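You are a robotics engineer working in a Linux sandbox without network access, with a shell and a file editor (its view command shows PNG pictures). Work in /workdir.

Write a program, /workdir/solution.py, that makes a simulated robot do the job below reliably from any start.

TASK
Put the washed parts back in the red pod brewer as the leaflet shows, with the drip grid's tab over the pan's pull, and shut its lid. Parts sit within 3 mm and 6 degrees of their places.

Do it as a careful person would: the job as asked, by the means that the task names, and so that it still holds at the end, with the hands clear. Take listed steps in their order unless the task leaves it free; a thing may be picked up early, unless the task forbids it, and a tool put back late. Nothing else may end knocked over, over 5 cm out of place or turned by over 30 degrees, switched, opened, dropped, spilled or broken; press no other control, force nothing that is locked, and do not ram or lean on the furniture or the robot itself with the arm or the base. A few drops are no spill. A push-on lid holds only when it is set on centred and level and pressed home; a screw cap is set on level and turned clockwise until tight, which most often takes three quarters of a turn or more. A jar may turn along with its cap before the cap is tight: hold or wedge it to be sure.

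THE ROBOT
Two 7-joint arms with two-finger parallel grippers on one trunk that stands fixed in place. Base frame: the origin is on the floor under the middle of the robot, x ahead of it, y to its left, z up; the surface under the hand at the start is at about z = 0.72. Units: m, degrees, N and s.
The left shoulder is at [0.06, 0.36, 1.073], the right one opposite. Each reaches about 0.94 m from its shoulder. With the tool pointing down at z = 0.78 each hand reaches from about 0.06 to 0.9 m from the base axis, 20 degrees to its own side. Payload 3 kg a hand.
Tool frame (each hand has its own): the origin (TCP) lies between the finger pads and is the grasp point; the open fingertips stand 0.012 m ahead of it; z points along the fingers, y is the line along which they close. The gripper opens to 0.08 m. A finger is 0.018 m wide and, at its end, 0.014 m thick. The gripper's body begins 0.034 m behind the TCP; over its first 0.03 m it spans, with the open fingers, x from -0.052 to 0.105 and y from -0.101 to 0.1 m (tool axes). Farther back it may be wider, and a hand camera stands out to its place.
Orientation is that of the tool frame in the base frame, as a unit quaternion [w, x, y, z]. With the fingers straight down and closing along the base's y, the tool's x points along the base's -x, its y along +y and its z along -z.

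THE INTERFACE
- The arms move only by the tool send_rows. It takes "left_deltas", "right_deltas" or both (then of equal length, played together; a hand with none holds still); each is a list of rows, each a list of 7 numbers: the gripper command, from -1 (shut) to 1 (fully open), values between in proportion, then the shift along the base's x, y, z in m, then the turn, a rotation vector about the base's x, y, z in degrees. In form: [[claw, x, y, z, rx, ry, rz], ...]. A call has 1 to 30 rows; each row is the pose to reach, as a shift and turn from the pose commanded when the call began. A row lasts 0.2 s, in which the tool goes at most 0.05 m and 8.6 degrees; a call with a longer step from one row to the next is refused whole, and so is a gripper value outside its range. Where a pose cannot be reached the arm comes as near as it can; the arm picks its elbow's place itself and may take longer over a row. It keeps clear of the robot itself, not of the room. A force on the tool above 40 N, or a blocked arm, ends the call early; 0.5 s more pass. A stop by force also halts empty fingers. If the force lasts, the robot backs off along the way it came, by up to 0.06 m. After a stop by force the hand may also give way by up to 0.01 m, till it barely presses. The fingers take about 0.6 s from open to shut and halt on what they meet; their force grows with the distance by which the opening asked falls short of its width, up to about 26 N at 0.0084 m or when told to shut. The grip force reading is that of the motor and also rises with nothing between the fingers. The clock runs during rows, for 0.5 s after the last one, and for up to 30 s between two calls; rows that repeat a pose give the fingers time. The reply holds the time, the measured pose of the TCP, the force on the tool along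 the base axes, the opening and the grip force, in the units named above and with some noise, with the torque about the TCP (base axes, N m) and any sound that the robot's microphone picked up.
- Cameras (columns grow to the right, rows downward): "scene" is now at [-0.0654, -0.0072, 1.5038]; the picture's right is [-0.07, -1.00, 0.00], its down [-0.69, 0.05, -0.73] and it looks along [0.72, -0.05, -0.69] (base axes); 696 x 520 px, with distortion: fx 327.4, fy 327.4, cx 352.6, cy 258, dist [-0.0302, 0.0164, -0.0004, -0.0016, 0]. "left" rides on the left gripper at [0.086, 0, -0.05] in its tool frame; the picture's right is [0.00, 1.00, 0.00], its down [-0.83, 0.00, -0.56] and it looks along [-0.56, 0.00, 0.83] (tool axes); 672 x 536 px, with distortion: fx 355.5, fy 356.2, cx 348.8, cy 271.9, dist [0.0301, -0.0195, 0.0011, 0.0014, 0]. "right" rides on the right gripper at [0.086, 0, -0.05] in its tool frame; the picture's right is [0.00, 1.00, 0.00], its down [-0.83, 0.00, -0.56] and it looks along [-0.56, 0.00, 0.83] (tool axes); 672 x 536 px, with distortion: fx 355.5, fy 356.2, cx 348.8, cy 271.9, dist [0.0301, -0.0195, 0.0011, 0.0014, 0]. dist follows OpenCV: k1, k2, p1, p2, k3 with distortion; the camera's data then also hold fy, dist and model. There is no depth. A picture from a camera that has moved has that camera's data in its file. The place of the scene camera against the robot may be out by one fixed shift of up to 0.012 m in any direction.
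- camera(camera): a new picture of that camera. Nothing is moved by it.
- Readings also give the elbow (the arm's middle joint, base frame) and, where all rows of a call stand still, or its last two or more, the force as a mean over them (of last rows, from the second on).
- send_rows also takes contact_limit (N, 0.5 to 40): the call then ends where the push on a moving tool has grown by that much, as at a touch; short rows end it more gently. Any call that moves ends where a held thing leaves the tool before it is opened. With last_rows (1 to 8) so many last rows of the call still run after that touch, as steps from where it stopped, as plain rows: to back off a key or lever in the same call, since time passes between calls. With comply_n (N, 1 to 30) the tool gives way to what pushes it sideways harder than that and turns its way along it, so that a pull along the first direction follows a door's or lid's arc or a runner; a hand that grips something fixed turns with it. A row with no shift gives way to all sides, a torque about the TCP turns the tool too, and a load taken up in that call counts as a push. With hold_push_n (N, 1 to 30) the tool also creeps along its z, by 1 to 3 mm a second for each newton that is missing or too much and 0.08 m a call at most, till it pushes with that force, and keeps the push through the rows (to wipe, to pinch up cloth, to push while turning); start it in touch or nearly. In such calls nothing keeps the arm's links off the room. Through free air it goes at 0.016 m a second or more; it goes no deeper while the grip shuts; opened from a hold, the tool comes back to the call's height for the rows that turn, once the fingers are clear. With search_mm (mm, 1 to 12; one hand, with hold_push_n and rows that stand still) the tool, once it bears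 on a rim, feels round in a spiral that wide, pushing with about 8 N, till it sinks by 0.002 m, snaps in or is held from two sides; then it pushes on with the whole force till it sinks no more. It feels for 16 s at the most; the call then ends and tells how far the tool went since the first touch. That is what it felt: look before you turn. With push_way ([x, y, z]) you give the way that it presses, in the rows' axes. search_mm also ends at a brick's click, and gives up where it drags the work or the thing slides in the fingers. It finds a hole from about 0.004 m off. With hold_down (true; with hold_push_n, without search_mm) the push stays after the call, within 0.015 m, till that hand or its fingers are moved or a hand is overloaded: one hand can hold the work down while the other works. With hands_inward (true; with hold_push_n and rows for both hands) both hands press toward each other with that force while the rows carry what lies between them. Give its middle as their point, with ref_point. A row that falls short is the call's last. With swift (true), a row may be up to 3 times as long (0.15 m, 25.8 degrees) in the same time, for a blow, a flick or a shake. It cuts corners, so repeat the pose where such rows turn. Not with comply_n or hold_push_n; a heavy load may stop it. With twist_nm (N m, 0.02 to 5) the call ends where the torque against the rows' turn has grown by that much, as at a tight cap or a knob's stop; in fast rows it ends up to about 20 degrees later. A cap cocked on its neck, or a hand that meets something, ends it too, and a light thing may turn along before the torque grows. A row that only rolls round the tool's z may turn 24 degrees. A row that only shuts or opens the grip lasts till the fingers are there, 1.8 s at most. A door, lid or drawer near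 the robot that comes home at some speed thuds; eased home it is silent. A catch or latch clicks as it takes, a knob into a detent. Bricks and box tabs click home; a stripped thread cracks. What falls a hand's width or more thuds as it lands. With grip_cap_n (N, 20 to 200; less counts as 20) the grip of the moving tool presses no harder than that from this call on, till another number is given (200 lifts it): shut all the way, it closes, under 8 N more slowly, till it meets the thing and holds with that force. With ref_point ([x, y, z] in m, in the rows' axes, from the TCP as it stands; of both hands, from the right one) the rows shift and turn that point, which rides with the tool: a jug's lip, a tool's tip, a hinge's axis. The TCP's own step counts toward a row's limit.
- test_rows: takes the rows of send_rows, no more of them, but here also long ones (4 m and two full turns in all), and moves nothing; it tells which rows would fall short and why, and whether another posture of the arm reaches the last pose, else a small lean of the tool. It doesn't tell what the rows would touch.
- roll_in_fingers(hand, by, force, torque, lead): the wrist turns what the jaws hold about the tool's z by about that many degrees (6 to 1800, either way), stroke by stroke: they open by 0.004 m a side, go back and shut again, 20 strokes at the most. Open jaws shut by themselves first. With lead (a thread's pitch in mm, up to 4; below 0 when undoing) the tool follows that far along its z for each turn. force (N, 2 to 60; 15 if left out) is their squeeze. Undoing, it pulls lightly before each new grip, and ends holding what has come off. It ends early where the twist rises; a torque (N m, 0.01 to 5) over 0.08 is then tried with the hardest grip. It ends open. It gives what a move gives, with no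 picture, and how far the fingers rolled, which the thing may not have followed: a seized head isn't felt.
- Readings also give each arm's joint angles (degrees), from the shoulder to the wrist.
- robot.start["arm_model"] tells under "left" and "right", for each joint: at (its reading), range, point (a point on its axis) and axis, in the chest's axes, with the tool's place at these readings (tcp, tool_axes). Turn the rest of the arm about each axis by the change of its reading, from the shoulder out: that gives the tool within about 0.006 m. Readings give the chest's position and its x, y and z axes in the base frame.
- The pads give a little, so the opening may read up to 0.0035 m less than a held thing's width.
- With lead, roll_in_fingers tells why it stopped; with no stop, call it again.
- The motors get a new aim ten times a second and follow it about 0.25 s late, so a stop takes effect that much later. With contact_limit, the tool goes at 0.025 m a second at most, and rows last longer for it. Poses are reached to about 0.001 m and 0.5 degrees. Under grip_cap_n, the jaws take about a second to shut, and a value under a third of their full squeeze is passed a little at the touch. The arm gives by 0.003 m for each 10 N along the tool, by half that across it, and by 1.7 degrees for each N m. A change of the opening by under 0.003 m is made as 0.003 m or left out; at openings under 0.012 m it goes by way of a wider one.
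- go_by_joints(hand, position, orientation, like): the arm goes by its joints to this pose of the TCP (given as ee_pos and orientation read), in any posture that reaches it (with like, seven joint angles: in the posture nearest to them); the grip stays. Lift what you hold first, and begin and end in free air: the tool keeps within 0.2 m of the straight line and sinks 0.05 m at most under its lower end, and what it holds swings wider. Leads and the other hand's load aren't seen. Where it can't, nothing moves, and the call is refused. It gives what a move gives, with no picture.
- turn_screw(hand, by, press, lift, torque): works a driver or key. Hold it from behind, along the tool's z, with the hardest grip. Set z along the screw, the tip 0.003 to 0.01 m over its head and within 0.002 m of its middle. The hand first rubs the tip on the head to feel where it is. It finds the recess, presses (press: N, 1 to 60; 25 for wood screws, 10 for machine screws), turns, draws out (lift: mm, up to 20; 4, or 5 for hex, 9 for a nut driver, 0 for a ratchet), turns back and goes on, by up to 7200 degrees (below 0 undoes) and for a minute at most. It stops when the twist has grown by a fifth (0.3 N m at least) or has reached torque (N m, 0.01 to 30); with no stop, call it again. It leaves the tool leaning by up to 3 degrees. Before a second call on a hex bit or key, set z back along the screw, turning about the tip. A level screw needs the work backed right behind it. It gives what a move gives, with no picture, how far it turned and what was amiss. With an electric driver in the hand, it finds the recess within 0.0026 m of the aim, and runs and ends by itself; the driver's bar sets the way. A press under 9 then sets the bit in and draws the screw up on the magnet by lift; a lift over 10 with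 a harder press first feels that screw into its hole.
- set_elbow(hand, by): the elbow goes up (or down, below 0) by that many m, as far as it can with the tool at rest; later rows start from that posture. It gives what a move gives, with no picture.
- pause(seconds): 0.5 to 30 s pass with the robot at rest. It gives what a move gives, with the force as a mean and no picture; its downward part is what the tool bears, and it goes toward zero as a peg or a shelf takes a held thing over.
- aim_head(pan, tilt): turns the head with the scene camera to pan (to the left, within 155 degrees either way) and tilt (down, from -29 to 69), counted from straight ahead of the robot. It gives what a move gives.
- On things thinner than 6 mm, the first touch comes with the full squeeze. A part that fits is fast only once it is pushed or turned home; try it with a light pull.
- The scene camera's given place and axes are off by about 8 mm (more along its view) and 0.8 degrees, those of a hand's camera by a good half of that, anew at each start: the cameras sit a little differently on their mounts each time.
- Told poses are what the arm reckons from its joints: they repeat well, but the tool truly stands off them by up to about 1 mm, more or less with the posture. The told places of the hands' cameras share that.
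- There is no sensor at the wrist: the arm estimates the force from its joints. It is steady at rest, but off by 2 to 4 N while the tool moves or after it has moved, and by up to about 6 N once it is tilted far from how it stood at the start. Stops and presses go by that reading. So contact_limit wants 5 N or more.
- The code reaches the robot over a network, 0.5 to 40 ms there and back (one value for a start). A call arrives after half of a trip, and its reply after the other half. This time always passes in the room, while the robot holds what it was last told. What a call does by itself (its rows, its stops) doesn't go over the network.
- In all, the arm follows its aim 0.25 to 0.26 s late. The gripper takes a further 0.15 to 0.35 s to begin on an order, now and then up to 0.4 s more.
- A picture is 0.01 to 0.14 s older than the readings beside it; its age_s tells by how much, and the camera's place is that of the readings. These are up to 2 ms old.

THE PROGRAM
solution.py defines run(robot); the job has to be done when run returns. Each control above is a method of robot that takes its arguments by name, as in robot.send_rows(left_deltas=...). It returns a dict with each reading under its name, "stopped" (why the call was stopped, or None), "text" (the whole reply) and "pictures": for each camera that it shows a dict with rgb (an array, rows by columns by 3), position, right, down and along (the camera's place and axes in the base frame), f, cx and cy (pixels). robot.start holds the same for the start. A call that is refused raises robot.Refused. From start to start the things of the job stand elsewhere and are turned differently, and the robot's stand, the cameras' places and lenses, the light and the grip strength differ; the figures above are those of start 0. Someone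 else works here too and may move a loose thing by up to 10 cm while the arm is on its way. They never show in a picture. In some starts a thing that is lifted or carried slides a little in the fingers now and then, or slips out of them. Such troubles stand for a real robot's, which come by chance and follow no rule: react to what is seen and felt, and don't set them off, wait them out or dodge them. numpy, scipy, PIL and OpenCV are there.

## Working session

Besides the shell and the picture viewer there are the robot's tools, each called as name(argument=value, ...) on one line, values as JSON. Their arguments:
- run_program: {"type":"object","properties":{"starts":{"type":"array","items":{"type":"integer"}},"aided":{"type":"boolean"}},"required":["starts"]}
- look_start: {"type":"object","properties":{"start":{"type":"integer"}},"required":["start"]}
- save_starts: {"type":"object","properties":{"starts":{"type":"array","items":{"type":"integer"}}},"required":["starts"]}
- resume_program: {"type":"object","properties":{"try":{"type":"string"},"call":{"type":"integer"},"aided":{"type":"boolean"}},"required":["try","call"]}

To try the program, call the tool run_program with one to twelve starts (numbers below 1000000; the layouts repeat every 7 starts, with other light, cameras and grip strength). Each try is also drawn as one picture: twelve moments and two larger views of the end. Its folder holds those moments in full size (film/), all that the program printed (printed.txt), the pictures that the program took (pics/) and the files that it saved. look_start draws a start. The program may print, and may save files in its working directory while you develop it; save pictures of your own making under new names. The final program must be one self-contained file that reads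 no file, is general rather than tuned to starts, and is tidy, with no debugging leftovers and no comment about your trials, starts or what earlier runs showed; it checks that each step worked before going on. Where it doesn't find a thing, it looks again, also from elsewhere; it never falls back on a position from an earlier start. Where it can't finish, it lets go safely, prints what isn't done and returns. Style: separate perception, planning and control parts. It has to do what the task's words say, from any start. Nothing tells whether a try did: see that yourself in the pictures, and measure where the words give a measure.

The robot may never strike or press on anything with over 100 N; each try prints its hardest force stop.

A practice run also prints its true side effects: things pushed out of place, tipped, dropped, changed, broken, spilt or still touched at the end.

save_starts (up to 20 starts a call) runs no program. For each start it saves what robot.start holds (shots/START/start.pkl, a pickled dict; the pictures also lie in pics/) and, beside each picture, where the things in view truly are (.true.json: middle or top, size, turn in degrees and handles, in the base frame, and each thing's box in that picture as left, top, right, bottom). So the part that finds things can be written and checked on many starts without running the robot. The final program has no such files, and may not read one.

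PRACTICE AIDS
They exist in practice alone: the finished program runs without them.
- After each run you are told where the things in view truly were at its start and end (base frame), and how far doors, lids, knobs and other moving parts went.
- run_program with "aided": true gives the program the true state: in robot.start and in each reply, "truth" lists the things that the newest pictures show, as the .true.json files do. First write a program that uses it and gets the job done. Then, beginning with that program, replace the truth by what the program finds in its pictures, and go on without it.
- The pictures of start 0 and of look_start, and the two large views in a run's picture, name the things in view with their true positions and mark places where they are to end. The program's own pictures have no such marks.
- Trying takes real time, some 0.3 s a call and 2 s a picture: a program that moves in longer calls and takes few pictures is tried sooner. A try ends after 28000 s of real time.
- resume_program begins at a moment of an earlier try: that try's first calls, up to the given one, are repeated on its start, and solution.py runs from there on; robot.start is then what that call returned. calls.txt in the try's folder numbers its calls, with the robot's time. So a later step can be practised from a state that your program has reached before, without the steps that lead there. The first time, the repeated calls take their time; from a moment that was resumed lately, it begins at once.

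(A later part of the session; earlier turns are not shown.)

run_program(starts=[2,4,6,7,8,9,10,11,12,13,14,15], aided=true)

```text
start 2: the program ran to its end; ended at 500 s after 273 calls; force stops 0; side effects: none; picture: runs/018_start2/film.png
truly, at the start (base frame, m): red pod brewer middle [0.679, -0.072, 0.833], turned -102.0 degrees; pod holder middle [0.588, 0.085, 0.752], turned -95.0 degrees; slim water tank middle [0.896, -0.402, 0.8], turned -109.0 degrees; water filter middle [0.643, -0.306, 0.793], turned -77.0 degrees; tank cover middle [0.759, -0.269, 0.733], turned 14.0 degrees; black drip pan middle [0.739, 0.191, 0.733], turned -99.0 degrees; drip grid middle [0.833, 0.331, 0.73], turned -62.0 degrees; red pod brewer lid middle [0.716, -0.043, 0.992], turned to 105.0 degrees (shut 0.0, open 105.0)
truly, at the end (base frame, m): red pod brewer middle [0.738, -0.085, 0.833], turned -104.0 degrees; slim water tank middle [0.764, -0.151, 0.812], turned -104.0 degrees; water filter middle [0.764, -0.151, 0.809], turned -43.0 degrees; tank cover middle [0.764, -0.151, 0.898], turned -103.0 degrees; black drip pan middle [0.682, -0.034, 0.745], turned -104.0 degrees; drip grid middle [0.695, -0.038, 0.762], turned -104.0 degrees; red pod brewer lid middle [0.711, -0.041, 0.939], turned to -0.0 degrees (shut 0.0, open 105.0)
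truly, parts that move: red pod brewer lid turns from 0 (shut) to 105 (open) degrees: 105 at the start, -0 to 105 on the way, -0 at the end
rewer 0.50 [0. 0. 0.]) held 0.75 hold [-0.7 -0.2  0.5  0.1 -0.3 -0.1] at [ 0.5 -0.1  0.5 -0.  -0.   0. ] ERR [1.1 0.2 0.4] tilt 0.0/0
  gap 0.0
  feel False [-0.2  1.1  3. ] short [-0.1  0.2  2.3]
  press 12 [-3.6  0.5 11.7] z 0.9259
<<short right 8 mm 0.5 deg goal (0.7671,-0.1465,0.9479) yaw -103.7 tilt 162 heading 76 stretch 0.623 [8.5, 37.3, 6.8, 87.0, 16.1, 48.3, -72.7] >>
[v63 t=397] (brewer 0.74 [ 0.1  0.1 -0.2]) placed tank cover 0.97 [ 0.9 -0.1  0.2  0.1 -0.   0.1] ERR [0.6 0.1 0. ] tilt 0.1/0
placed tank cover 0.97 [ 0.9 -0.   0.1  0.  -0.   0.1] ERR [ 0.6  0.2 -0.1] tilt 0.0/0

PLAN pod holder at (0.7078,0.3287,0.7197) yaw 0.0 tilt 0: ('pod holder', 'left', 'w 0.051 heading 0 lean 15 stop', None) 0.5s
[v64 t=406] follow pod holder True 1.00 [ 0.9 -0.6 -0.4 -0.1]
[v65 t=408] follow pod holder True 1.00 [-0.1  0.3  0.4 -0.1]
  feel False [0.4 1.3 0.7] short [0.2 0.4 0.3]
  gap 0.0495
[v66 t=424] (brewer 0.76 [-0.7 -0.6 -0.5]) held 0.91 hold [ 0.3  0.1  0.3 -0.  -0.2 -0.1] at [ 0.5  0.4 69.4  0.1  0.2  0.1] ERR [-0.2  0.1  0.3] tilt 0.0/0
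[v67 t=426] (brewer 0.75 [ 0. -0. -0.]) held 0.90 hold [ 0.3  0.1  0.3 -0.  -0.2 -0.1] at [ 0.6  0.2 57.1  0.1  0.2  0.1] ERR [-0.1  0.  -0. ] tilt 0.0/0
  feel False [ 2.3  0.8 -0.5] short [ 0.1 -0.2 -0.2]
[v68 t=430] (brewer 0.67 [-0.2  0.1  0.2]) held 0.87 hold [ 0.4  0.1  0.2 -0.1 -0.3 -0. ] at [-0.3  0.1  8.   0.1  0.1  0.1] ERR [-0.1  0.2 -0. ] tilt 0.0/0
  feel False [1.3 0.4 3.4] short [0.1 0.1 2. ]
  press 12 [ 0.5  1.9 12.3] z 0.9455
<<short left 8 mm 0.4 deg goal (0.7204,-0.0446,0.9675) yaw 166.1 tilt 165 heading -14 stretch 0.641 [42.8, 40.6, -13.8, 81.0, 5.2, 45.2, 16.3] >>
[v69 t=447] (brewer 0.75 [ 0.1 -0.  -0.1]) placed pod holder 1.0 [ 0.2  0.4  0.   0.   0.2 -0. ] ERR [-0.5  0.3 -0. ] tilt 0.2/0
placed pod holder 1.0 [ 0.4  0.3 -0.  -0.   0.  -0. ] ERR [-0.4  0.2 -0.1] tilt 0.0/0
[v70 t=453] track True 0.76 (0.7488,-0.0511,0.7198) yaw -13.9 tilt 0
lid read True 105.0
  feel False [ 0.3  1.4 -0.3] short [0.1 0.3 0.1]
  gap 0.0438
  feel False [ 4.5 -2.1 -0.2] short [ 1.7 -0.3  1.3]
  feel False [ 5.8 -2.3  4.4] short [0.4 0.6 0.5]
  feel True [6.2 0.6 0.4] short [0.3 0.4 6. ]
  press 15 [ 4.6  1.1 16.8] z 0.9430
<<short left 7 mm 0.9 deg goal (0.6177,-0.0183,0.9717) yaw 166.5 tilt 125 heading -14 stretch 0.461 [88.9, 39.6, -55.9, 127.5, 0.8, -18.8, 39.8] >>
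[v71 t=491] track True 0.73 (0.7471,-0.0494,0.7201) yaw -13.8 tilt 0
lid read True 0.1
All parts are in place and the lid is shut.
UNWIND left

start 4: the program ran to its end; ended at 405 s after 216 calls; force stops 0; side effects: none; picture: runs/018_start4/film.png
truly, at the start (base frame, m): red pod brewer middle [0.714, -0.038, 0.833], turned -78.0 degrees; pod holder middle [0.733, 0.121, 0.752], turned -91.0 degrees; slim water tank middle [0.835, -0.437, 0.8], turned -80.0 degrees; water filter middle [0.717, -0.214, 0.793], turned -69.0 degrees; tank cover middle [0.915, -0.229, 0.733], turned -3.0 degrees; black drip pan middle [0.679, 0.223, 0.733], turned -91.0 degrees; drip grid middle [0.84, 0.257, 0.73], turned -65.0 degrees; red pod brewer lid middle [0.736, 0.004, 0.992], turned to 105.0 degrees (shut 0.0, open 105.0)
truly, at the end (base frame, m): red pod brewer middle [0.713, -0.037, 0.833], turned -78.0 degrees; slim water tank middle [0.764, -0.086, 0.812], turned -78.0 degrees; water filter middle [0.764, -0.086, 0.809], turned -14.0 degrees; tank cover middle [0.764, -0.086, 0.898], turned -77.0 degrees; black drip pan middle [0.64, -0.017, 0.745], turned -78.0 degrees; drip grid middle [0.653, -0.014, 0.762], turned -78.0 degrees; red pod brewer lid middle [0.669, -0.01, 0.939], turned to -0.0 degrees (shut 0.0, open 105.0)
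truly, parts that move: red pod brewer lid turns from 0 (shut) to 105 (open) degrees: 105 at the start, 0 to 105 on the way, -0 at the end
 [-0.3  0.  -0.2]) held 0.73 hold [ 1.2  0.1  2.9  0.   0.3 -0. ] at [ 0.5 -0.1  0.3  0.2  0.2 -0. ] ERR [-0.8  0.5  0.4] tilt 0.0/0
  gap 0.0
  feel True [0.7 0.8 2. ] short [-0.5 -0.4  2.3]
  press 12 [-2.   0.1 11.4] z 0.9260
<<short right 7 mm 0.2 deg goal (0.7636,-0.0811,0.9480) yaw -77.3 tilt 162 heading 103 stretch 0.664 [-2.8, 48.9, 30.7, 72.5, -5.4, 61.0, -82.0] >>
[v50 t=301] (brewer 0.71 [ 0.2 -0.2  0.2]) placed tank cover 0.87 [-0.2 -0.7  0.2  0.1  0.1  0.1] ERR [-1.1 -0.3  0.5] tilt 0.2/0
placed tank cover 0.86 [-0.2 -0.6  0.   0.  -0.   0. ] ERR [-1.2 -0.2  0.3] tilt 0.0/0

PLAN pod holder at (0.7321,0.1211,0.7196) yaw -0.5 tilt 0: ('pod holder', 'left', 'w 0.051 heading -46 lean 15 stop', None) 0.4s
[v51 t=312] follow pod holder True 1.00 [-0.2 -0.2 -0.1 -0.5]
[v52 t=314] follow pod holder True 1.00 [-0.4  0.2  0.2 -0.2]
  feel False [0.6 0.4 0.6] short [-0.5 -0.   0.4]
  gap 0.0487
[v53 t=332] (brewer 0.76 [ 0.2 -0.7 -1.2]) held 0.91 hold [-0.8 -0.5  0.3  0.4 -0.3  0.2] at [-0.   0.5 71.  -0.1  0.1 -0.3] ERR [-0.6 -0.5 -0.3] tilt 0.0/0
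[v54 t=333] (brewer 0.74 [-0.3 -0.  -0.1]) held 0.88 hold [-0.8 -0.5  0.3  0.4 -0.3  0.2] at [-0.3 -0.3 56.1 -0.1  0.1 -0.3] ERR [-1.  -0.4 -0.3] tilt 0.0/0
  feel False [ 0.9  0.1 -0.6] short [1.2 0.2 1.1]
[v55 t=337] (brewer 0.70 [-0.  -0.   0.3]) held 0.61 hold [-0.8 -0.5  0.3  0.4 -0.3  0.2] at [ 0.1  0.1  8.6 -0.1  0.1  0.2] ERR [-0.6 -0.9 -0.5] tilt 0.0/0
  feel False [0.9 1.  3.8] short [0.  0.3 2. ]
  press 12 [-1.   2.5 11.7] z 0.9457
<<short left 7 mm 0.1 deg goal (0.6779,-0.0087,0.9677) yaw -167.9 tilt 165 heading 12 stretch 0.599 [43.8, 31.7, -13.2, 94.4, -5.0, 43.9, 48.4] >>
[v56 t=355] (brewer 0.77 [ 0.1  0.1 -0.4]) placed pod holder 0.98 [-0.1 -0.3  0.2  0.   0.1  0. ] ERR [-0.6 -0.3 -0.3] tilt 0.1/0
placed pod holder 0.98 [ 0.2 -0.3  0.   0.   0.  -0. ] ERR [-0.4 -0.3 -0.4] tilt 0.0/0
[v57 t=361] track True 0.79 (0.7061,-0.0026,0.7198) yaw 12.0 tilt 0
lid read True 105.1
  feel False [0.9 0.1 0.8] short [ 0.  -0.1  0. ]
  gap 0.0439
  feel False [ 4.6 -1.4 -0.3] short [ 1.6  0.2 -0.3]
  feel False [2.  0.6 1.8] short [0.2 0.5 1.3]
  feel True [ 2.4 -0.3 -0.1] short [-0.5  0.5  4. ]
  press 15 [ 3.7  3.1 14.8] z 0.9417
<<short left 6 mm 0.4 deg goal (0.5736,-0.0303,0.9704) yaw -167.3 tilt 125 heading 12 stretch 0.469 [88.9, 26.4, -49.6, 119.6, -68.2, 27.7, 118.6] >>
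[v58 t=400] track True 0.76 (0.7041,-0.0025,0.7199) yaw 12.2 tilt 0
lid read True 0.2
All parts are in place and the lid is shut.

start 6: the program ran to its end; ended at 397 s after 213 calls; force stops 0; side effects: none; picture: runs/018_start6/film.png
truly, at the start (base frame, m): red pod brewer middle [0.684, -0.066, 0.833], turned -71.0 degrees; pod holder middle [0.701, 0.114, 0.752], turned -90.0 degrees; slim water tank middle [0.728, -0.404, 0.8], turned -83.0 degrees; water filter middle [0.724, -0.275, 0.793], turned -65.0 degrees; tank cover middle [0.843, -0.29, 0.733], turned -10.0 degrees; black drip pan middle [0.632, 0.22, 0.733], turned -85.0 degrees; drip grid middle [0.826, 0.32, 0.73], turned -94.0 degrees; red pod brewer lid middle [0.701, -0.022, 0.992], turned to 105.0 degrees (shut 0.0, open 105.0)
truly, at the end (base frame, m): red pod brewer middle [0.683, -0.066, 0.833], turned -71.0 degrees; slim water tank middle [0.74, -0.106, 0.812], turned -70.0 degrees; water filter middle [0.741, -0.106, 0.809], turned 0.0 degrees; tank cover middle [0.74, -0.106, 0.898], turned 109.0 degrees; black drip pan middle [0.608, -0.053, 0.745], turned -71.0 degrees; drip grid middle [0.621, -0.049, 0.762], turned -71.0 degrees; red pod brewer lid middle [0.636, -0.044, 0.939], turned to -0.0 degrees (shut 0.0, open 105.0)
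truly, parts that move: red pod brewer lid turns from 0 (shut) to 105 (open) degrees: 105 at the start, -0 to 105 on the way, -0 at the end
ewer 0.20 [0. 0. 0.]) held 0.74 hold [-0.5 -0.5  0.4  0.7  0.2  0.4] at [ 0.7  0.4  0.2 -1.5 -0.4 -1. ] ERR [ 1.2  0.3 -0.6] tilt 1.4/1
  gap 0.0
  feel False [-1.  -1.   2.6] short [-0.1 -0.3  2.1]
  press 12 [-2.3 -2.1 13.4] z 0.9259
<<short right 8 mm 0.3 deg goal (0.7406,-0.1023,0.9479) yaw -70.4 tilt 162 heading 110 stretch 0.645 [0.7, 42.2, 21.9, 79.9, 4.0, 60.8, -94.1] >>
[v51 t=295] (brewer 0.85 [-0.1  0.3 -0. ]) placed tank cover 0.87 [-0.4 -0.7  0.4  0.2  0.1 -0.1] ERR [ 0.7 -1.2  0.6] tilt 0.3/0
placed tank cover 0.84 [-0.3 -0.4  0.1  0.  -0.  -0.2] ERR [ 0.7 -0.9  0.2] tilt 0.1/0

PLAN pod holder at (0.7010,0.1148,0.7193) yaw -0.6 tilt 0: ('pod holder', 'left', 'w 0.051 heading -46 lean 15 stop', None) 0.5s
[v52 t=307] follow pod holder True 1.00 [ 0.4 -0.2 -0.1 -0.4]
[v53 t=309] follow pod holder True 1.00 [-0.  -0.   0.5  0. ]
  feel False [ 0.6  0.8 -0.4] short [ 0.1 -0.1  0.2]
  gap 0.0489
[v54 t=326] (brewer 0.80 [-0.3  1.2 -1.2]) held 0.88 hold [-0.   0.4  0.4 -0.1 -0.  -0.2] at [ 0.4 -1.1 69.8 -0.   0.   0.2] ERR [-0.3  0.4 -0.5] tilt 0.0/0
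[v55 t=328] (brewer 0.84 [-0.1 -0.1  0. ]) held 0.86 hold [-0.   0.4  0.4 -0.1 -0.  -0.2] at [ 0.4  0.4 56.7  0.   0.   0.3] ERR [-0.7  0.7 -0.7] tilt 0.0/0
  feel False [-1.1  0.   0.7] short [-0.1  0.2  0.9]
[v56 t=332] (brewer 0.73 [0.2 0.1 0. ]) held 0.86 hold [-0.   0.4  0.4 -0.1 -0.  -0.2] at [-0.5  0.1  8.8 -0.  -0.  -0.2] ERR [-0.2  0.2 -0.5] tilt 0.0/0
  feel False [-0.5  0.1  3.8] short [0.2 0.  2.2]
  press 12 [-2.5  1.3 12.6] z 0.9456
<<short left 8 mm 0.1 deg goal (0.6447,-0.0413,0.9676) yaw -161.0 tilt 165 heading 19 stretch 0.596 [44.8, 30.5, -9.5, 95.5, -10.5, 46.2, 62.7] >>
[v57 t=348] (brewer 0.75 [-0. -0. -0.]) placed pod holder 1.0 [-0.8  0.6  0.1  0.   0.2 -0. ] ERR [-0.6  0.5 -0.2] tilt 0.2/0
placed pod holder 1.0 [-0.4  0.5 -0.  -0.   0.  -0. ] ERR [-0.4  0.5 -0.3] tilt 0.0/0
[v58 t=354] track True 0.79 (0.6715,-0.0312,0.7194) yaw 19.4 tilt 0
lid read True 105.6
  feel False [0.6 0.5 2.1] short [-0.5 -0.5  0.1]
  gap 0.0439
  feel False [ 3.9 -0.4  0.9] short [ 1.2  0.4 -0. ]
  feel False [5.3 1.1 2.1] short [1.  1.4 0.9]
  feel True [3.1 0.5 1.5] short [0.2 0.3 4.6]
  press 15 [ 3.9  2.7 15.5] z 0.9419
<<short left 6 mm 0.5 deg goal (0.5446,-0.0758,0.9707) yaw -160.4 tilt 125 heading 20 stretch 0.504 [81.9, 25.7, -33.7, 113.4, -60.8, 43.8, 118.2] >>
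[v59 t=393] track True 0.76 (0.6697,-0.0310,0.7196) yaw 19.5 tilt 0
lid read True 0.2
All parts are in place and the lid is shut.

start 7: the program ran to its end; ended at 397 s after 221 calls; force stops 0; side effects: pb holder on the floor; picture: runs/018_start7/film.png
truly, at the start (base frame, m): red pod brewer middle [0.713, -0.042, 0.833], turned -75.0 degrees; pod holder middle [0.706, 0.12, 0.752], turned -86.0 degrees; slim water tank middle [0.731, -0.411, 0.8], turned -80.0 degrees; water filter middle [0.627, -0.216, 0.793], turned -94.0 degrees; tank cover middle [0.784, -0.245, 0.733], turned 18.0 degrees; black drip pan middle [0.634, 0.218, 0.733], turned -91.0 degrees; drip grid middle [0.854, 0.172, 0.73], turned -89.0 degrees; red pod brewer lid middle [0.733, 0.0, 0.992], turned to 105.0 degrees (shut 0.0, open 105.0)
truly, at the end (base frame, m): red pod brewer middle [0.713, -0.042, 0.833], turned -75.0 degrees; pod holder middle [0.712, 0.513, 0.026], turned -88.0 degrees; slim water tank middle [0.767, -0.087, 0.812], turned -75.0 degrees; water filter middle [0.767, -0.087, 0.809], turned -32.0 degrees; tank cover middle [0.768, -0.087, 0.898], turned 105.0 degrees; black drip pan middle [0.64, -0.025, 0.745], turned -75.0 degrees; drip grid middle [0.653, -0.022, 0.762], turned -75.0 degrees; pod brewer leaflet middle [1.025, 0.346, 0.853], turned -90.0 degrees; red pod brewer lid middle [0.734, 0.0, 0.992], turned to 105.0 degrees (shut 0.0, open 105.0)
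truly, parts that move: red pod brewer lid turns from 0 (shut) to 105 (open) degrees: 105 at the start, 105 to 105 on the way, 105 at the end
t=294] follow tank cover True 0.97 [ 0.1  0.2  0.1 -0. ]
  feel False [-0.1 -0.3  1.7] short [ 0.  -0.4 -0.3]
  gap 0.0492
[v51 t=310] (brewer 0.71 [-0.  -0.1 -0.2]) held 0.00 hold [-0.   0.  -0.2  0.3 -0.   0.5] at [-0.6 -0.2 24.4 -0.1 -0.  -0.3] ERR [-0.4 -1.7 -1. ] tilt 0.0/0
[v52 t=312] (brewer 0.59 [0.2 0.1 0.1]) held 0.03 hold [-0.   0.  -0.2  0.3 -0.   0.5] at [-0.3 -0.2 11.5 -0.1 -0.  -0.3] ERR [-1.  -1.3 -0.7] tilt 0.0/0
  feel False [ 0.9 -0.5  3.5] short [1.  0.  1.3]
[v53 t=314] (brewer 0.58 [-0.2  0.  -0.2]) held 0.12 hold [-0.   0.  -0.2  0.3 -0.   0.5] at [ 0.5 -0.7  0.3 -0.3 -0.   0. ] ERR [-0.5 -1.5 -1.1] tilt 0.3/0
  gap 0.0
  feel False [-0.1  0.8  4.5] short [ 1.  -0.3  2.8]
  press 12 [-3.6  0.2 12.8] z 0.9260
  press 22 [-4.1 -0.2 21.8] z 0.9259
<<short right 14 mm 0.4 deg goal (0.7657,-0.0825,0.9479) yaw -74.7 tilt 162 heading 105 stretch 0.669 [5.2, 47.9, 18.6, 70.3, 5.1, 62.8, -89.7] >>
[v54 t=334] (brewer 0.85 [ 0.1 -0.  -0. ]) placed tank cover 0.79 [ 0.9 -0.8  0.5  0.2  0.2  0. ] ERR [-0.6 -0.8 -0.2] tilt 0.3/0
placed tank cover 0.8 [ 0.8 -0.5  0.1  0.  -0.  -0.1] ERR [-0.8 -0.4 -0.6] tilt 0.1/0

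PLAN pod holder at (0.7065,0.1203,0.7207) yaw -0.6 tilt 0: ('pod holder', 'left', 'w 0.051 heading -46 lean 15 stop', None) 0.4s
[v55 t=345] follow pod holder True 1.00 [-0.1 -0.  -0.   0.4]
[v56 t=347] follow pod holder True 1.00 [-0.3 -0.3  0.2 -0.2]
  feel False [2.3 0.6 1.2] short [-0.1 -0.9  0.8]
  gap 0.0498
<<stop 356.8 stopped in row 10 (left hand): the held thing left the tool; the commanded pose is now the measured one at [0.706, 0.12, 0.971] >>
<< 356.8 ['heard: thud'] >>
Setback: the pod holder slipped out of the fingers.
<< 360.8 ['heard: thud'] >>
[v57 t=361] track True 0.93 (0.7049,-0.0076,0.7200) yaw 14.6 tilt 0
[v58 t=364] find pod holder 0.41 (0.9695,0.4515,0.7208) yaw 0.6 tilt 0 0.6s
[v59 t=367] find pod holder 0.44 (0.9624,0.4402,0.7208) yaw 0.5 tilt 0 0.6s
[v60 t=370] find pod holder 0.43 (0.9651,0.4692,0.7208) yaw 0.6 tilt 0 0.6s
[v61 t=374] find pod holder 0.35 (0.9940,0.2619,0.7208) yaw 0.5 tilt 0 0.6s
[v62 t=383] find pod holder 0.14 (0.6977,-0.1161,0.7208) yaw 0.1 tilt 0 0.6s
[v63 t=386] find pod holder 0.19 (0.6166,-0.1231,0.7208) yaw -0.9 tilt 0 0.6s
[v64 t=389] find pod holder 0.30 (1.0040,0.3536,0.7208) yaw 0.0 tilt 0 0.5s
[v65 t=393] find pod holder 0.00 (0.7880,0.1080,0.7208) yaw 0.0 tilt 0 0.6s
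Stopping, since the pod holder is nowhere to be seen. Not done: the pod holder is not in, the lid is not shut.

start 8: the program ran to its end; ended at 333 s after 148 calls; force stops 0; side effects: none; picture: runs/018_start8/film.png
truly, at the start (base frame, m): red pod brewer middle [0.728, -0.026, 0.833], turned -96.0 degrees; pod holder middle [0.601, 0.131, 0.752], turned -106.0 degrees; slim water tank middle [0.862, -0.385, 0.8], turned -93.0 degrees; water filter middle [0.625, -0.242, 0.793], turned -53.0 degrees; tank cover middle [0.739, -0.252, 0.733], turned 19.0 degrees; black drip pan middle [0.672, 0.265, 0.733], turned -47.0 degrees; drip grid middle [0.841, 0.191, 0.73], turned -114.0 degrees; red pod brewer lid middle [0.762, 0.007, 0.992], turned to 105.0 degrees (shut 0.0, open 105.0)
truly, at the end (base frame, m): red pod brewer middle [0.728, -0.027, 0.833], turned -96.0 degrees; pod holder middle [0.809, 0.391, 0.752], turned -105.0 degrees; slim water tank middle [0.862, -0.385, 0.8], turned -93.0 degrees; water filter middle [0.625, -0.242, 0.793], turned -53.0 degrees; tank cover middle [0.739, -0.252, 0.733], turned 19.0 degrees; black drip pan middle [0.666, 0.015, 0.745], turned -96.0 degrees; drip grid middle [0.679, 0.014, 0.762], turned -96.0 degrees; red pod brewer lid middle [0.762, 0.006, 0.992], turned to 105.0 degrees (shut 0.0, open 105.0)
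truly, parts that move: red pod brewer lid turns from 0 (shut) to 105 (open) degrees: 105 at the start, 105 to 105 on the way, 105 at the end
the water tank is no longer where it was.
[v36 t=222] find water tank 0.94 (0.8581,-0.3838,0.7243) yaw -4.3 tilt 0 2.2s

PLAN water tank at (0.8581,-0.3838,0.7243) yaw -4.3 tilt 0: ('water tank', 'right', 'w 0.003 heading 86 lean 15 stop', None) 0.5s
[v37 t=232] find water tank 0.55 (0.8637,-0.3865,0.7246) yaw -0.8 tilt 0 0.9s
follow water tank False 0.08 [0. 0. 0. 0.]
Setback: the water tank is no longer where it was.
[v38 t=241] find water tank 0.92 (0.8579,-0.3836,0.7243) yaw -4.3 tilt 0 2.2s

PLAN water tank at (0.8579,-0.3836,0.7243) yaw -4.3 tilt 0: ('water tank', 'right', 'w 0.003 heading 86 lean 15 stop', None) 0.5s
[v39 t=251] find water tank 0.55 (0.8635,-0.3866,0.7246) yaw -1.0 tilt 0 0.9s
follow water tank False 0.08 [0. 0. 0. 0.]
Setback: the water tank is no longer where it was.
[v40 t=260] find water tank 0.92 (0.8585,-0.3837,0.7243) yaw -4.3 tilt 0 2.4s

PLAN water tank at (0.8585,-0.3837,0.7243) yaw -4.3 tilt 0: ('water tank', 'right', 'w 0.003 heading 86 lean 15 stop', None) 0.5s
[v41 t=270] find water tank 0.64 (0.8661,-0.3836,0.7245) yaw -3.2 tilt 0 1.0s
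follow water tank False 0.11 [0. 0. 0. 0.]
Setback: the water tank is no longer where it was.
[v42 t=279] find water tank 0.94 (0.8576,-0.3835,0.7243) yaw -4.3 tilt 0 2.5s

PLAN water tank at (0.8576,-0.3835,0.7243) yaw -4.3 tilt 0: ('water tank', 'right', 'w 0.003 heading 86 lean 15 stop', None) 0.5s
[v43 t=290] find water tank 0.54 (0.8633,-0.3864,0.7246) yaw -1.1 tilt 0 0.9s
follow water tank False 0.08 [0. 0. 0. 0.]
Setback: the water tank is no longer where it was.
[v44 t=298] find water tank 0.95 (0.8581,-0.3837,0.7243) yaw -4.3 tilt 0 2.4s

PLAN water tank at (0.8581,-0.3837,0.7243) yaw -4.3 tilt 0: ('water tank', 'right', 'w 0.003 heading 86 lean 15 stop', None) 0.5s
[v45 t=309] find water tank 0.63 (0.8662,-0.3835,0.7245) yaw -3.3 tilt 0 0.9s
follow water tank False 0.05 [0. 0. 0. 0.]
Setback: the water tank is no longer where it was.
[v46 t=317] find water tank 0.94 (0.8584,-0.3835,0.7243) yaw -4.3 tilt 0 2.2s

PLAN water tank at (0.8584,-0.3835,0.7243) yaw -4.3 tilt 0: ('water tank', 'right', 'w 0.003 heading 86 lean 15 stop', None) 0.5s
[v47 t=327] find water tank 0.64 (0.8661,-0.3836,0.7246) yaw -3.2 tilt 0 0.8s
follow water tank False 0.10 [0. 0. 0. 0.]
Setback: the water tank is no longer where it was.
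Stopping, since too many setbacks. Not done: the water tank is not in, the water filter is not in, the tank cover is not in, the pod holder is not in, the lid is not shut.

start 9: the program ran to its end; ended at 403 s after 229 calls; force stops 0; side effects: none; picture: runs/018_start9/film.png
truly, at the start (base frame, m): red pod brewer middle [0.679, -0.072, 0.833], turned -102.0 degrees; pod holder middle [0.588, 0.085, 0.752], turned -95.0 degrees; slim water tank middle [0.896, -0.402, 0.8], turned -109.0 degrees; water filter middle [0.643, -0.306, 0.793], turned -77.0 degrees; tank cover middle [0.759, -0.269, 0.733], turned 14.0 degrees; black drip pan middle [0.739, 0.191, 0.733], turned -99.0 degrees; drip grid middle [0.833, 0.331, 0.73], turned -62.0 degrees; red pod brewer lid middle [0.716, -0.043, 0.992], turned to 105.0 degrees (shut 0.0, open 105.0)
truly, at the end (base frame, m): red pod brewer middle [0.68, -0.073, 0.833], turned -102.0 degrees; pod holder middle [0.574, 0.253, 0.745], turned -53.0 degrees; slim water tank middle [0.707, -0.138, 0.812], turned -102.0 degrees; water filter middle [0.707, -0.138, 0.809], turned -44.0 degrees; tank cover middle [0.708, -0.138, 0.898], turned -102.0 degrees; black drip pan middle [0.622, -0.025, 0.745], turned -102.0 degrees; drip grid middle [0.635, -0.028, 0.762], turned -102.0 degrees; red pod brewer lid middle [0.717, -0.044, 0.992], turned to 105.0 degrees (shut 0.0, open 105.0)
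truly, parts that move: red pod brewer lid turns from 0 (shut) to 105 (open) degrees: 105 at the start, 105 to 105 on the way, 105 at the end
 tank cover True 0.97 [ 0.2  0.1 -0.3  0.1]
  feel False [1.4 0.4 1.6] short [-0.   0.5 -0.5]
  gap 0.0113
[v52 t=312] (brewer 0.00 [0. 0. 0.]) held 0.91 hold [-1.1  0.  -0.3  0.3  0.2  0.1] at [  21.6 -200.2 -144.4   -0.     0.2   11.8] ERR [ 0.4 -1.4 -0.5] tilt 0.0/0
  feel False [-0.7 -0.6  0.7] short [ 0.1  0.6 -0.3]

PLAN tank cover at (0.6867,-0.3390,0.7208) yaw 0.0 tilt 0: ('tank cover', 'right', 'w 0.047 heading 90 lean 18 stop', None) 0.1s
[v53 t=325] follow tank cover True 0.99 [-0.4 -0.5 -0.5  0. ]
[v54 t=327] follow tank cover True 0.91 [ 0.1  0.2 -0.  -0. ]
  feel False [0.8 0.3 0.7] short [ 0.  -0.2  0. ]
  gap 0.0491
[v55 t=340] (brewer 0.67 [ 0.2 -0.1 -0.1]) held 0.85 hold [-2.3  0.1  0.5  0.2 -0.3  0.2] at [-0.4  1.8 23.9  0.4 -0.1  0.2] ERR [ 0.2 -0.8  0.3] tilt 0.0/0
[v56 t=342] (brewer 0.59 [ 0.  -0.2 -0. ]) held 0.70 hold [-2.3  0.1  0.5  0.2 -0.3  0.2] at [ 0.2 -0.2 12.3  0.4 -0.2  0.2] ERR [-0.6 -1.1  0.7] tilt 0.0/0
[v57 t=343] (brewer 0.59 [-0.1  0.1  0. ]) held 0.73 hold [-2.3  0.1  0.5  0.2 -0.3  0.2] at [-0.2  0.4 11.9 -0.2  0.2 -0.1] ERR [ 0.1 -1.1  0.4] tilt 0.0/1
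  feel False [-0.4 -0.3  5.5] short [1.1 1.2 1.1]
[v58 t=345] (brewer 0.48 [0. 0. 0.]) held 0.77 hold [-2.3  0.1  0.5  0.2 -0.3  0.2] at [ 0.8  0.1  0.1  0.4  0.  -0.1] ERR [-0.  -0.8  0.6] tilt 0.0/0
  gap 0.0
  feel False [-1.   0.   3.1] short [-0.2 -0.1  1.7]
  press 12 [-1.1  0.3 12.1] z 0.9257
<<short right 6 mm 0.3 deg goal (0.7085,-0.1338,0.9477) yaw -102.0 tilt 162 heading 78 stretch 0.572 [9.5, 28.3, 8.0, 101.5, 17.5, 43.2, -73.7] >>
[v59 t=362] (brewer 0.90 [-0.1  0.3 -0.3]) placed tank cover 0.97 [ 0.5 -0.7  0.3  0.1  0.1 -0.1] ERR [-0.6 -1.3  0.4] tilt 0.2/0
placed tank cover 0.99 [ 0.4 -0.5  0.   0.   0.  -0.1] ERR [-0.6 -1.1  0.2] tilt 0.2/0
[v60 t=371] find pod holder 0.22 (0.5674,0.0125,0.7207) yaw -0.4 tilt 0 0.6s
[v61 t=374] find pod holder 0.28 (0.9688,0.3658,0.7207) yaw 0.1 tilt 0 0.6s
[v62 t=377] find pod holder 0.31 (1.0022,0.1957,0.7208) yaw -0.0 tilt 0 0.7s
[v63 t=381] find pod holder 0.23 (0.9660,0.3388,0.7208) yaw 0.2 tilt 0 0.6s
[v64 t=390] find pod holder 0.16 (0.5364,-0.4743,0.7208) yaw 0.0 tilt 0 0.6s
[v65 t=392] find pod holder 0.27 (0.5842,-0.1147,0.7207) yaw 1.7 tilt 0 0.5s
[v66 t=395] find pod holder 0.17 (0.5671,0.2360,0.7207) yaw -0.1 tilt 0 0.5s
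[v67 t=399] find pod holder 0.30 (0.5286,0.2019,0.7208) yaw 0.4 tilt 0 0.6s
Stopping, since the pod holder is nowhere to be seen. Not done: the pod holder is not in, the lid is not shut.

start 10: the program ran to its end; ended at 284 s after 159 calls; force stops 0; side effects: none; picture: runs/018_start10/film.png
truly, at the start (base frame, m): red pod brewer middle [0.695, -0.084, 0.833], turned -98.0 degrees; pod holder middle [0.621, 0.108, 0.752], turned -101.0 degrees; slim water tank middle [0.725, -0.427, 0.8], turned -71.0 degrees; water filter middle [0.663, -0.326, 0.793], turned -111.0 degrees; tank cover middle [0.839, -0.3, 0.733], turned 5.0 degrees; black drip pan middle [0.764, 0.122, 0.733], turned -104.0 degrees; drip grid middle [0.894, 0.28, 0.73], turned -85.0 degrees; red pod brewer lid middle [0.73, -0.053, 0.992], turned to 105.0 degrees (shut 0.0, open 105.0)
truly, at the end (base frame, m): red pod brewer middle [0.695, -0.084, 0.833], turned -98.0 degrees; pod holder middle [0.621, 0.108, 0.752], turned -101.0 degrees; slim water tank middle [0.727, -0.147, 0.812], turned -98.0 degrees; water filter middle [0.582, -0.423, 0.734], turned -33.0 degrees; tank cover middle [0.839, -0.3, 0.733], turned 5.0 degrees; black drip pan middle [0.634, -0.039, 0.745], turned -98.0 degrees; drip grid middle [0.647, -0.04, 0.762], turned -98.0 degrees; red pod brewer lid middle [0.73, -0.053, 0.992], turned to 105.0 degrees (shut 0.0, open 105.0)
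truly, parts that move: red pod brewer lid turns from 0 (shut) to 105 (open) degrees: 105 at the start, 105 to 105 on the way, 105 at the end
.6 -0.2  0.6  0.1 -0.1  0.4] at [ 0.6  0.  -0.4  0.  -0.2 -0.1] ERR [ 0.4 -0.1  0.3] tilt 0.0/0
[v37 t=201] (brewer 0.95 [-0.2 -0.3 -0.2]) placed water tank 0.72 [ 0.8 -0.3 -0.4 -0.3 -0.   0. ] ERR [ 0.5 -0.2  0. ] tilt 0.3/0
placed water tank 0.7 [ 0.5  0.  -0.1 -0.  -0.   0.1] ERR [ 0.2 -0.3  0.4] tilt 0.1/0

PLAN water filter at (0.6636,-0.3262,0.7204) yaw 0.2 tilt 0: ('water filter', 'right', 'w 0.02 heading 45 lean 15 stop', None) 0.9s
[v38 t=206] follow pod holder True 0.80 [ 1.2  4.2 -0.1  1.9]
follow water filter True 1.00 [-0.5  1.  -0.7  2.3]
[v39 t=208] follow water filter True 0.94 [ 0.1 -0.  -0.1  2.1]
  feel False [1.6 0.3 1.6] short [ 0.4 -0.2  0.1]
  gap 0.02
<<stop 216.8 stopped in row 5 (right hand): the held thing left the tool; the commanded pose is now the measured one at [0.664, -0.326, 0.94] >>
Setback: the water filter slipped out of the fingers.
[v40 t=221] track True 0.84 (0.7006,-0.0481,0.7211) yaw -8.0 tilt 0
[v41 t=224] find water filter 0.99 (0.6637,-0.3264,0.7200) yaw -0.0 tilt 0 0.6s

PLAN water filter at (0.6637,-0.3264,0.7200) yaw -0.0 tilt 0: ('water filter', 'right', 'w 0.02 heading 45 lean 15 stop', None) 0.9s
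[v42 t=231] follow water filter True 1.00 [-0.8  0.4 -0.6  0.4]
[v43 t=233] follow water filter True 0.95 [-0.1  0.3  0.2  1.4]
  feel False [ 1.  -0.5  1.7] short [-0.1 -0.7  0.1]
  gap 0.02
<<stop 242.7 stopped in row 8 (right hand): the held thing left the tool; the commanded pose is now the measured one at [0.663, -0.326, 1.028] >>
<< 242.7 ['heard: thud'] >>
Setback: the water filter slipped out of the fingers.
[v44 t=247] track True 0.83 (0.7008,-0.0481,0.7212) yaw -8.0 tilt 0
[v45 t=250] find water filter 0.10 (0.5452,-0.4714,0.7201) yaw 0.0 tilt 0 0.6s
[v46 t=253] find water filter 0.13 (0.5741,-0.4601,0.7201) yaw 0.1 tilt 0 0.6s
[v47 t=256] find water filter 0.24 (0.9999,0.3077,0.7201) yaw 0.2 tilt 0 0.7s
[v48 t=260] find water filter 0.21 (0.5452,-0.4693,0.7201) yaw -0.0 tilt 0 0.6s
[v49 t=269] follow pod holder True 1.00 [-1.2 -4.2 -0.1 -0.4]
find water filter 0.14 (0.9199,0.1939,0.7201) yaw -0.2 tilt 0 0.7s
[v50 t=272] find water filter 0.13 (0.9816,0.1573,0.7201) yaw 0.0 tilt 0 0.7s
[v51 t=275] find water filter 0.20 (0.9886,0.1892,0.7201) yaw 0.2 tilt 0 0.8s
[v52 t=279] find water filter 0.26 (0.9949,0.3206,0.7201) yaw -0.1 tilt 0 0.6s
Stopping, since the water filter is nowhere to be seen. Not done: the water filter is not in, the tank cover is not in, the pod holder is not in, the lid is not shut.

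start 11: the program ran to its end; ended at 418 s after 226 calls; force stops 0; side effects: none; picture: runs/018_start11/film.png
truly, at the start (base frame, m): red pod brewer middle [0.714, -0.038, 0.833], turned -78.0 degrees; pod holder middle [0.733, 0.121, 0.752], turned -91.0 degrees; slim water tank middle [0.835, -0.437, 0.8], turned -80.0 degrees; water filter middle [0.717, -0.214, 0.793], turned -69.0 degrees; tank cover middle [0.915, -0.229, 0.733], turned -3.0 degrees; black drip pan middle [0.679, 0.223, 0.733], turned -91.0 degrees; drip grid middle [0.84, 0.257, 0.73], turned -65.0 degrees; red pod brewer lid middle [0.736, 0.004, 0.992], turned to 105.0 degrees (shut 0.0, open 105.0)
truly, at the end (base frame, m): red pod brewer middle [0.714, -0.037, 0.833], turned -78.0 degrees; slim water tank middle [0.765, -0.086, 0.812], turned -78.0 degrees; water filter middle [0.766, -0.086, 0.809], turned -13.0 degrees; tank cover middle [0.767, -0.085, 0.898], turned -78.0 degrees; black drip pan middle [0.641, -0.017, 0.745], turned -78.0 degrees; drip grid middle [0.655, -0.014, 0.762], turned -78.0 degrees; red pod brewer lid middle [0.67, -0.01, 0.939], turned to -0.0 degrees (shut 0.0, open 105.0)
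truly, parts that move: red pod brewer lid turns from 0 (shut) to 105 (open) degrees: 105 at the start, 0 to 105 on the way, -0 at the end
] (brewer 0.64 [ 0.1  0.3 -0.2]) held 0.66 hold [ 0.1 -0.5 -0.7  0.4 -0.3 -0. ] at [1.2 0.3 0.5 0.3 0.1 0.2] ERR [0.3 1.2 0.7] tilt 0.0/0
  gap 0.0
  feel True [1.6 0.1 2.1] short [-0.  -0.2  2.3]
  press 12 [-1.1 -0.5 11.8] z 0.9260
<<short right 6 mm 0.2 deg goal (0.7653,-0.0794,0.9480) yaw -77.7 tilt 162 heading 102 stretch 0.667 [-1.6, 49.1, 29.4, 71.4, -4.6, 61.5, -81.7] >>
[v54 t=316] (brewer 0.97 [-0.1  0.1 -0.1]) placed tank cover 0.87 [ 1.3 -0.1  0.3  0.3  0.3  0.3] ERR [0.6 0.8 0.3] tilt 0.3/0
placed tank cover 0.88 [ 1.2  0.   0.1  0.  -0.   0.2] ERR [0.4 0.9 0. ] tilt 0.1/0

PLAN pod holder at (0.7329,0.1211,0.7202) yaw -0.5 tilt 0: ('pod holder', 'left', 'w 0.051 heading -45 lean 15 stop', None) 0.4s
[v55 t=327] follow pod holder True 1.00 [-0.4 -0.4 -0.  -0.2]
[v56 t=329] follow pod holder True 1.00 [-0.5  0.3  0.3  0. ]
  feel False [ 2.  -0.3  1.7] short [-0.1  0.4  0.4]
  gap 0.049
[v57 t=346] (brewer 0.86 [-0.4 -1.  -0.2]) held 0.90 hold [-0.2 -0.3  0.3  0.3 -0.2  0.4] at [ 0.8  1.6 69.4  0.2 -0.4  0.5] ERR [-0.5  0.   0.7] tilt 0.0/0
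[v58 t=347] (brewer 0.88 [ 0.  -0.2 -0.2]) held 0.89 hold [-0.2 -0.3  0.3  0.3 -0.2  0.4] at [ 0.3  0.2 57.1  0.2 -0.3  0.5] ERR [-0.6 -0.8  0.1] tilt 0.0/0
  feel False [ 2.1 -1.6  0.8] short [ 0.3 -0.9  0.3]
[v59 t=351] (brewer 0.68 [-0.2 -0.1  0.1]) held 0.79 hold [-0.2 -0.3  0.3  0.3 -0.2  0.4] at [-0.2 -0.7  8.1 -0.  -0.2  0.2] ERR [-1.  -0.8  0.1] tilt 0.0/0
  feel False [ 1.5 -0.7  3.7] short [0.5 0.1 2. ]
  press 12 [-0.4 -1.3 12. ] z 0.9454
<<short left 8 mm 0.5 deg goal (0.6785,-0.0097,0.9674) yaw -168.2 tilt 165 heading 12 stretch 0.599 [44.3, 31.9, -13.8, 94.3, -4.7, 44.0, 47.9] >>
[v60 t=369] (brewer 0.81 [0.3 0.  0.1]) placed pod holder 0.99 [-0.2  0.6  0.2  0.   0.1  0. ] ERR [-0.8 -0.4  0.4] tilt 0.1/0
placed pod holder 1.0 [ 0.1  0.6  0.  -0.   0.  -0. ] ERR [-0.5 -0.4  0.2] tilt 0.1/0
[v61 t=375] track True 0.80 (0.7071,-0.0028,0.7203) yaw 11.9 tilt 0
lid read True 105.2
  feel False [1.1 1.6 1.1] short [-0.2 -0.1  0.2]
  gap 0.0439
  feel False [ 4.8 -1.   1.6] short [-0.2 -0.2 -0.7]
  feel False [ 4.6 -0.7  2.1] short [0.9 0.8 0.8]
  feel True [6.3 1.5 1.3] short [0.5 0.4 4.2]
  press 15 [ 4.8  4.3 14.7] z 0.9422
<<short left 6 mm 0.6 deg goal (0.5752,-0.0296,0.9711) yaw -167.6 tilt 125 heading 12 stretch 0.469 [87.9, 25.8, -48.9, 119.7, -68.5, 27.6, 118.5] >>
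[v62 t=414] track True 0.77 (0.7063,-0.0026,0.7205) yaw 11.9 tilt 0
lid read True 0.1
All parts are in place and the lid is shut.

start 12: the program ran to its end; ended at 441 s after 232 calls; force stops 0; side effects: none; picture: runs/018_start12/film.png
truly, at the start (base frame, m): red pod brewer middle [0.704, -0.041, 0.833], turned -74.0 degrees; pod holder middle [0.632, 0.13, 0.752], turned -78.0 degrees; slim water tank middle [0.868, -0.406, 0.8], turned -82.0 degrees; water filter middle [0.666, -0.281, 0.793], turned -121.0 degrees; tank cover middle [0.775, -0.283, 0.733], turned -26.0 degrees; black drip pan middle [0.648, 0.262, 0.733], turned -104.0 degrees; drip grid middle [0.83, 0.17, 0.73], turned -73.0 degrees; red pod brewer lid middle [0.723, 0.002, 0.992], turned to 105.0 degrees (shut 0.0, open 105.0)
truly, at the end (base frame, m): red pod brewer middle [0.703, -0.042, 0.833], turned -74.0 degrees; slim water tank middle [0.758, -0.086, 0.812], turned -74.0 degrees; water filter middle [0.759, -0.086, 0.809], turned -59.0 degrees; tank cover middle [0.757, -0.087, 0.898], turned 106.0 degrees; black drip pan middle [0.629, -0.026, 0.745], turned -74.0 degrees; drip grid middle [0.643, -0.023, 0.762], turned -74.0 degrees; red pod brewer lid middle [0.658, -0.017, 0.939], turned to -0.0 degrees (shut 0.0, open 105.0)
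truly, parts that move: red pod brewer lid turns from 0 (shut) to 105 (open) degrees: 105 at the start, -0 to 105 on the way, -0 at the end
ERR [-0.8  1.1 -1.4] tilt 0.0/0
  gap 0.0
  feel True [-1.3  0.8  3.7] short [ 0.1 -0.3  3.6]
  press 12 [-1.1  0.5 11.9] z 0.9261
  press 22 [-5.1 -0.6 23.1] z 0.9260
  press 30 [-7.7 -1.4 29.8] z 0.9260
<<short right 18 mm 0.4 deg goal (0.7582,-0.0801,0.9480) yaw -73.8 tilt 162 heading 106 stretch 0.663 [6.1, 46.4, 17.5, 73.2, 6.1, 61.3, -90.8] >>
[v51 t=343] (brewer 0.86 [-0.   0.3 -0.4]) placed tank cover 0.79 [-1.5 -1.2  0.3  0.1  0.2 -0.2] ERR [-0.6 -0.  -1.7] tilt 0.2/0
placed tank cover 0.75 [-1.3 -0.9  0.   0.   0.  -0.3] ERR [-0.6  0.3 -2. ] tilt 0.1/0

PLAN pod holder at (0.6321,0.1300,0.7191) yaw -0.5 tilt 0: ('pod holder', 'left', 'w 0.051 heading -15 lean 15 stop', None) 0.4s
[v52 t=354] follow pod holder True 1.00 [-0.1 -0.1  0.1 -0.1]
[v53 t=355] follow pod holder True 1.00 [ 0.3 -0.3  0.2  0. ]
  feel False [ 0.  -2.3  2. ] short [-0.6  0.1 -0.1]
  gap 0.0502
[v54 t=370] (brewer 0.85 [ 0.2 -0.6  0.7]) held 0.88 hold [-1.1 -0.7  0.3 -0.1  0.1  0.3] at [-0.4 -0.3 67.8  0.3  0.1 -0.4] ERR [-0.4 -0.7 -0.7] tilt 0.0/0
[v55 t=371] (brewer 0.86 [ 0.  -0.1 -0.1]) held 0.86 hold [-1.1 -0.7  0.3 -0.1  0.1  0.3] at [-0.4  0.1 56.9  0.3  0.  -0.5] ERR [-0.4 -0.4 -0.7] tilt 0.0/0
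  feel False [ 0.5 -0.3  2.5] short [0.4 0.4 0.2]
[v56 t=375] (brewer 0.73 [-0.1 -0.2  0.1]) held 0.85 hold [-1.1 -0.7  0.3 -0.1  0.1  0.3] at [-0.1  0.5  8.   0.3  0.   0. ] ERR [-0.3 -0.9 -0.4] tilt 0.0/0
  feel False [ 0.2 -0.4  6.1] short [0.5 0.4 2.4]
  press 12 [-0.2 -0.3 11.7] z 0.9457
<<short left 6 mm 0.4 deg goal (0.6670,-0.0145,0.9677) yaw -163.6 tilt 165 heading 16 stretch 0.596 [41.5, 30.5, -9.2, 95.3, -9.4, 45.3, 56.3] >>
[v57 t=392] (brewer 0.79 [-0.2  0.4  0.1]) placed pod holder 1.0 [-0.5  0.5  0.1  0.1  0.1  0. ] ERR [ 0.1 -0.7 -0.2] tilt 0.3/0
placed pod holder 1.0 [-0.2  0.4  0.  -0.   0.  -0. ] ERR [ 0.2 -0.6 -0.3] tilt 0.1/0
[v58 t=398] track True 0.81 (0.6939,-0.0059,0.7192) yaw 16.1 tilt 0
lid read True 105.0
  feel False [ 0.4 -1.1  1.3] short [-0.4 -0.6  1. ]
  gap 0.0438
  feel False [2.4 2.2 5.8] short [1.2 0.6 0.3]
  feel False [8.5 0.5 4.2] short [ 1.4 -0.   1.3]
<< 423.8 ['heard: thud'] >>
  feel True [3.9 1.1 5.1] short [0.1 0.1 4.3]
  press 15 [ 6.4  2.3 15.6] z 0.9416
<<short left 5 mm 0.6 deg goal (0.5648,-0.0434,0.9707) yaw -163.7 tilt 126 heading 16 stretch 0.482 [82.3, 23.9, -39.1, 117.5, -66.0, 36.4, 118.0] >>
[v59 t=437] track True 0.77 (0.6926,-0.0065,0.7192) yaw 16.3 tilt 0
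lid read True 0.1
All parts are in place and the lid is shut.

start 13: the program ran to its end; ended at 410 s after 215 calls; force stops 0; side effects: none; picture: runs/018_start13/film.png
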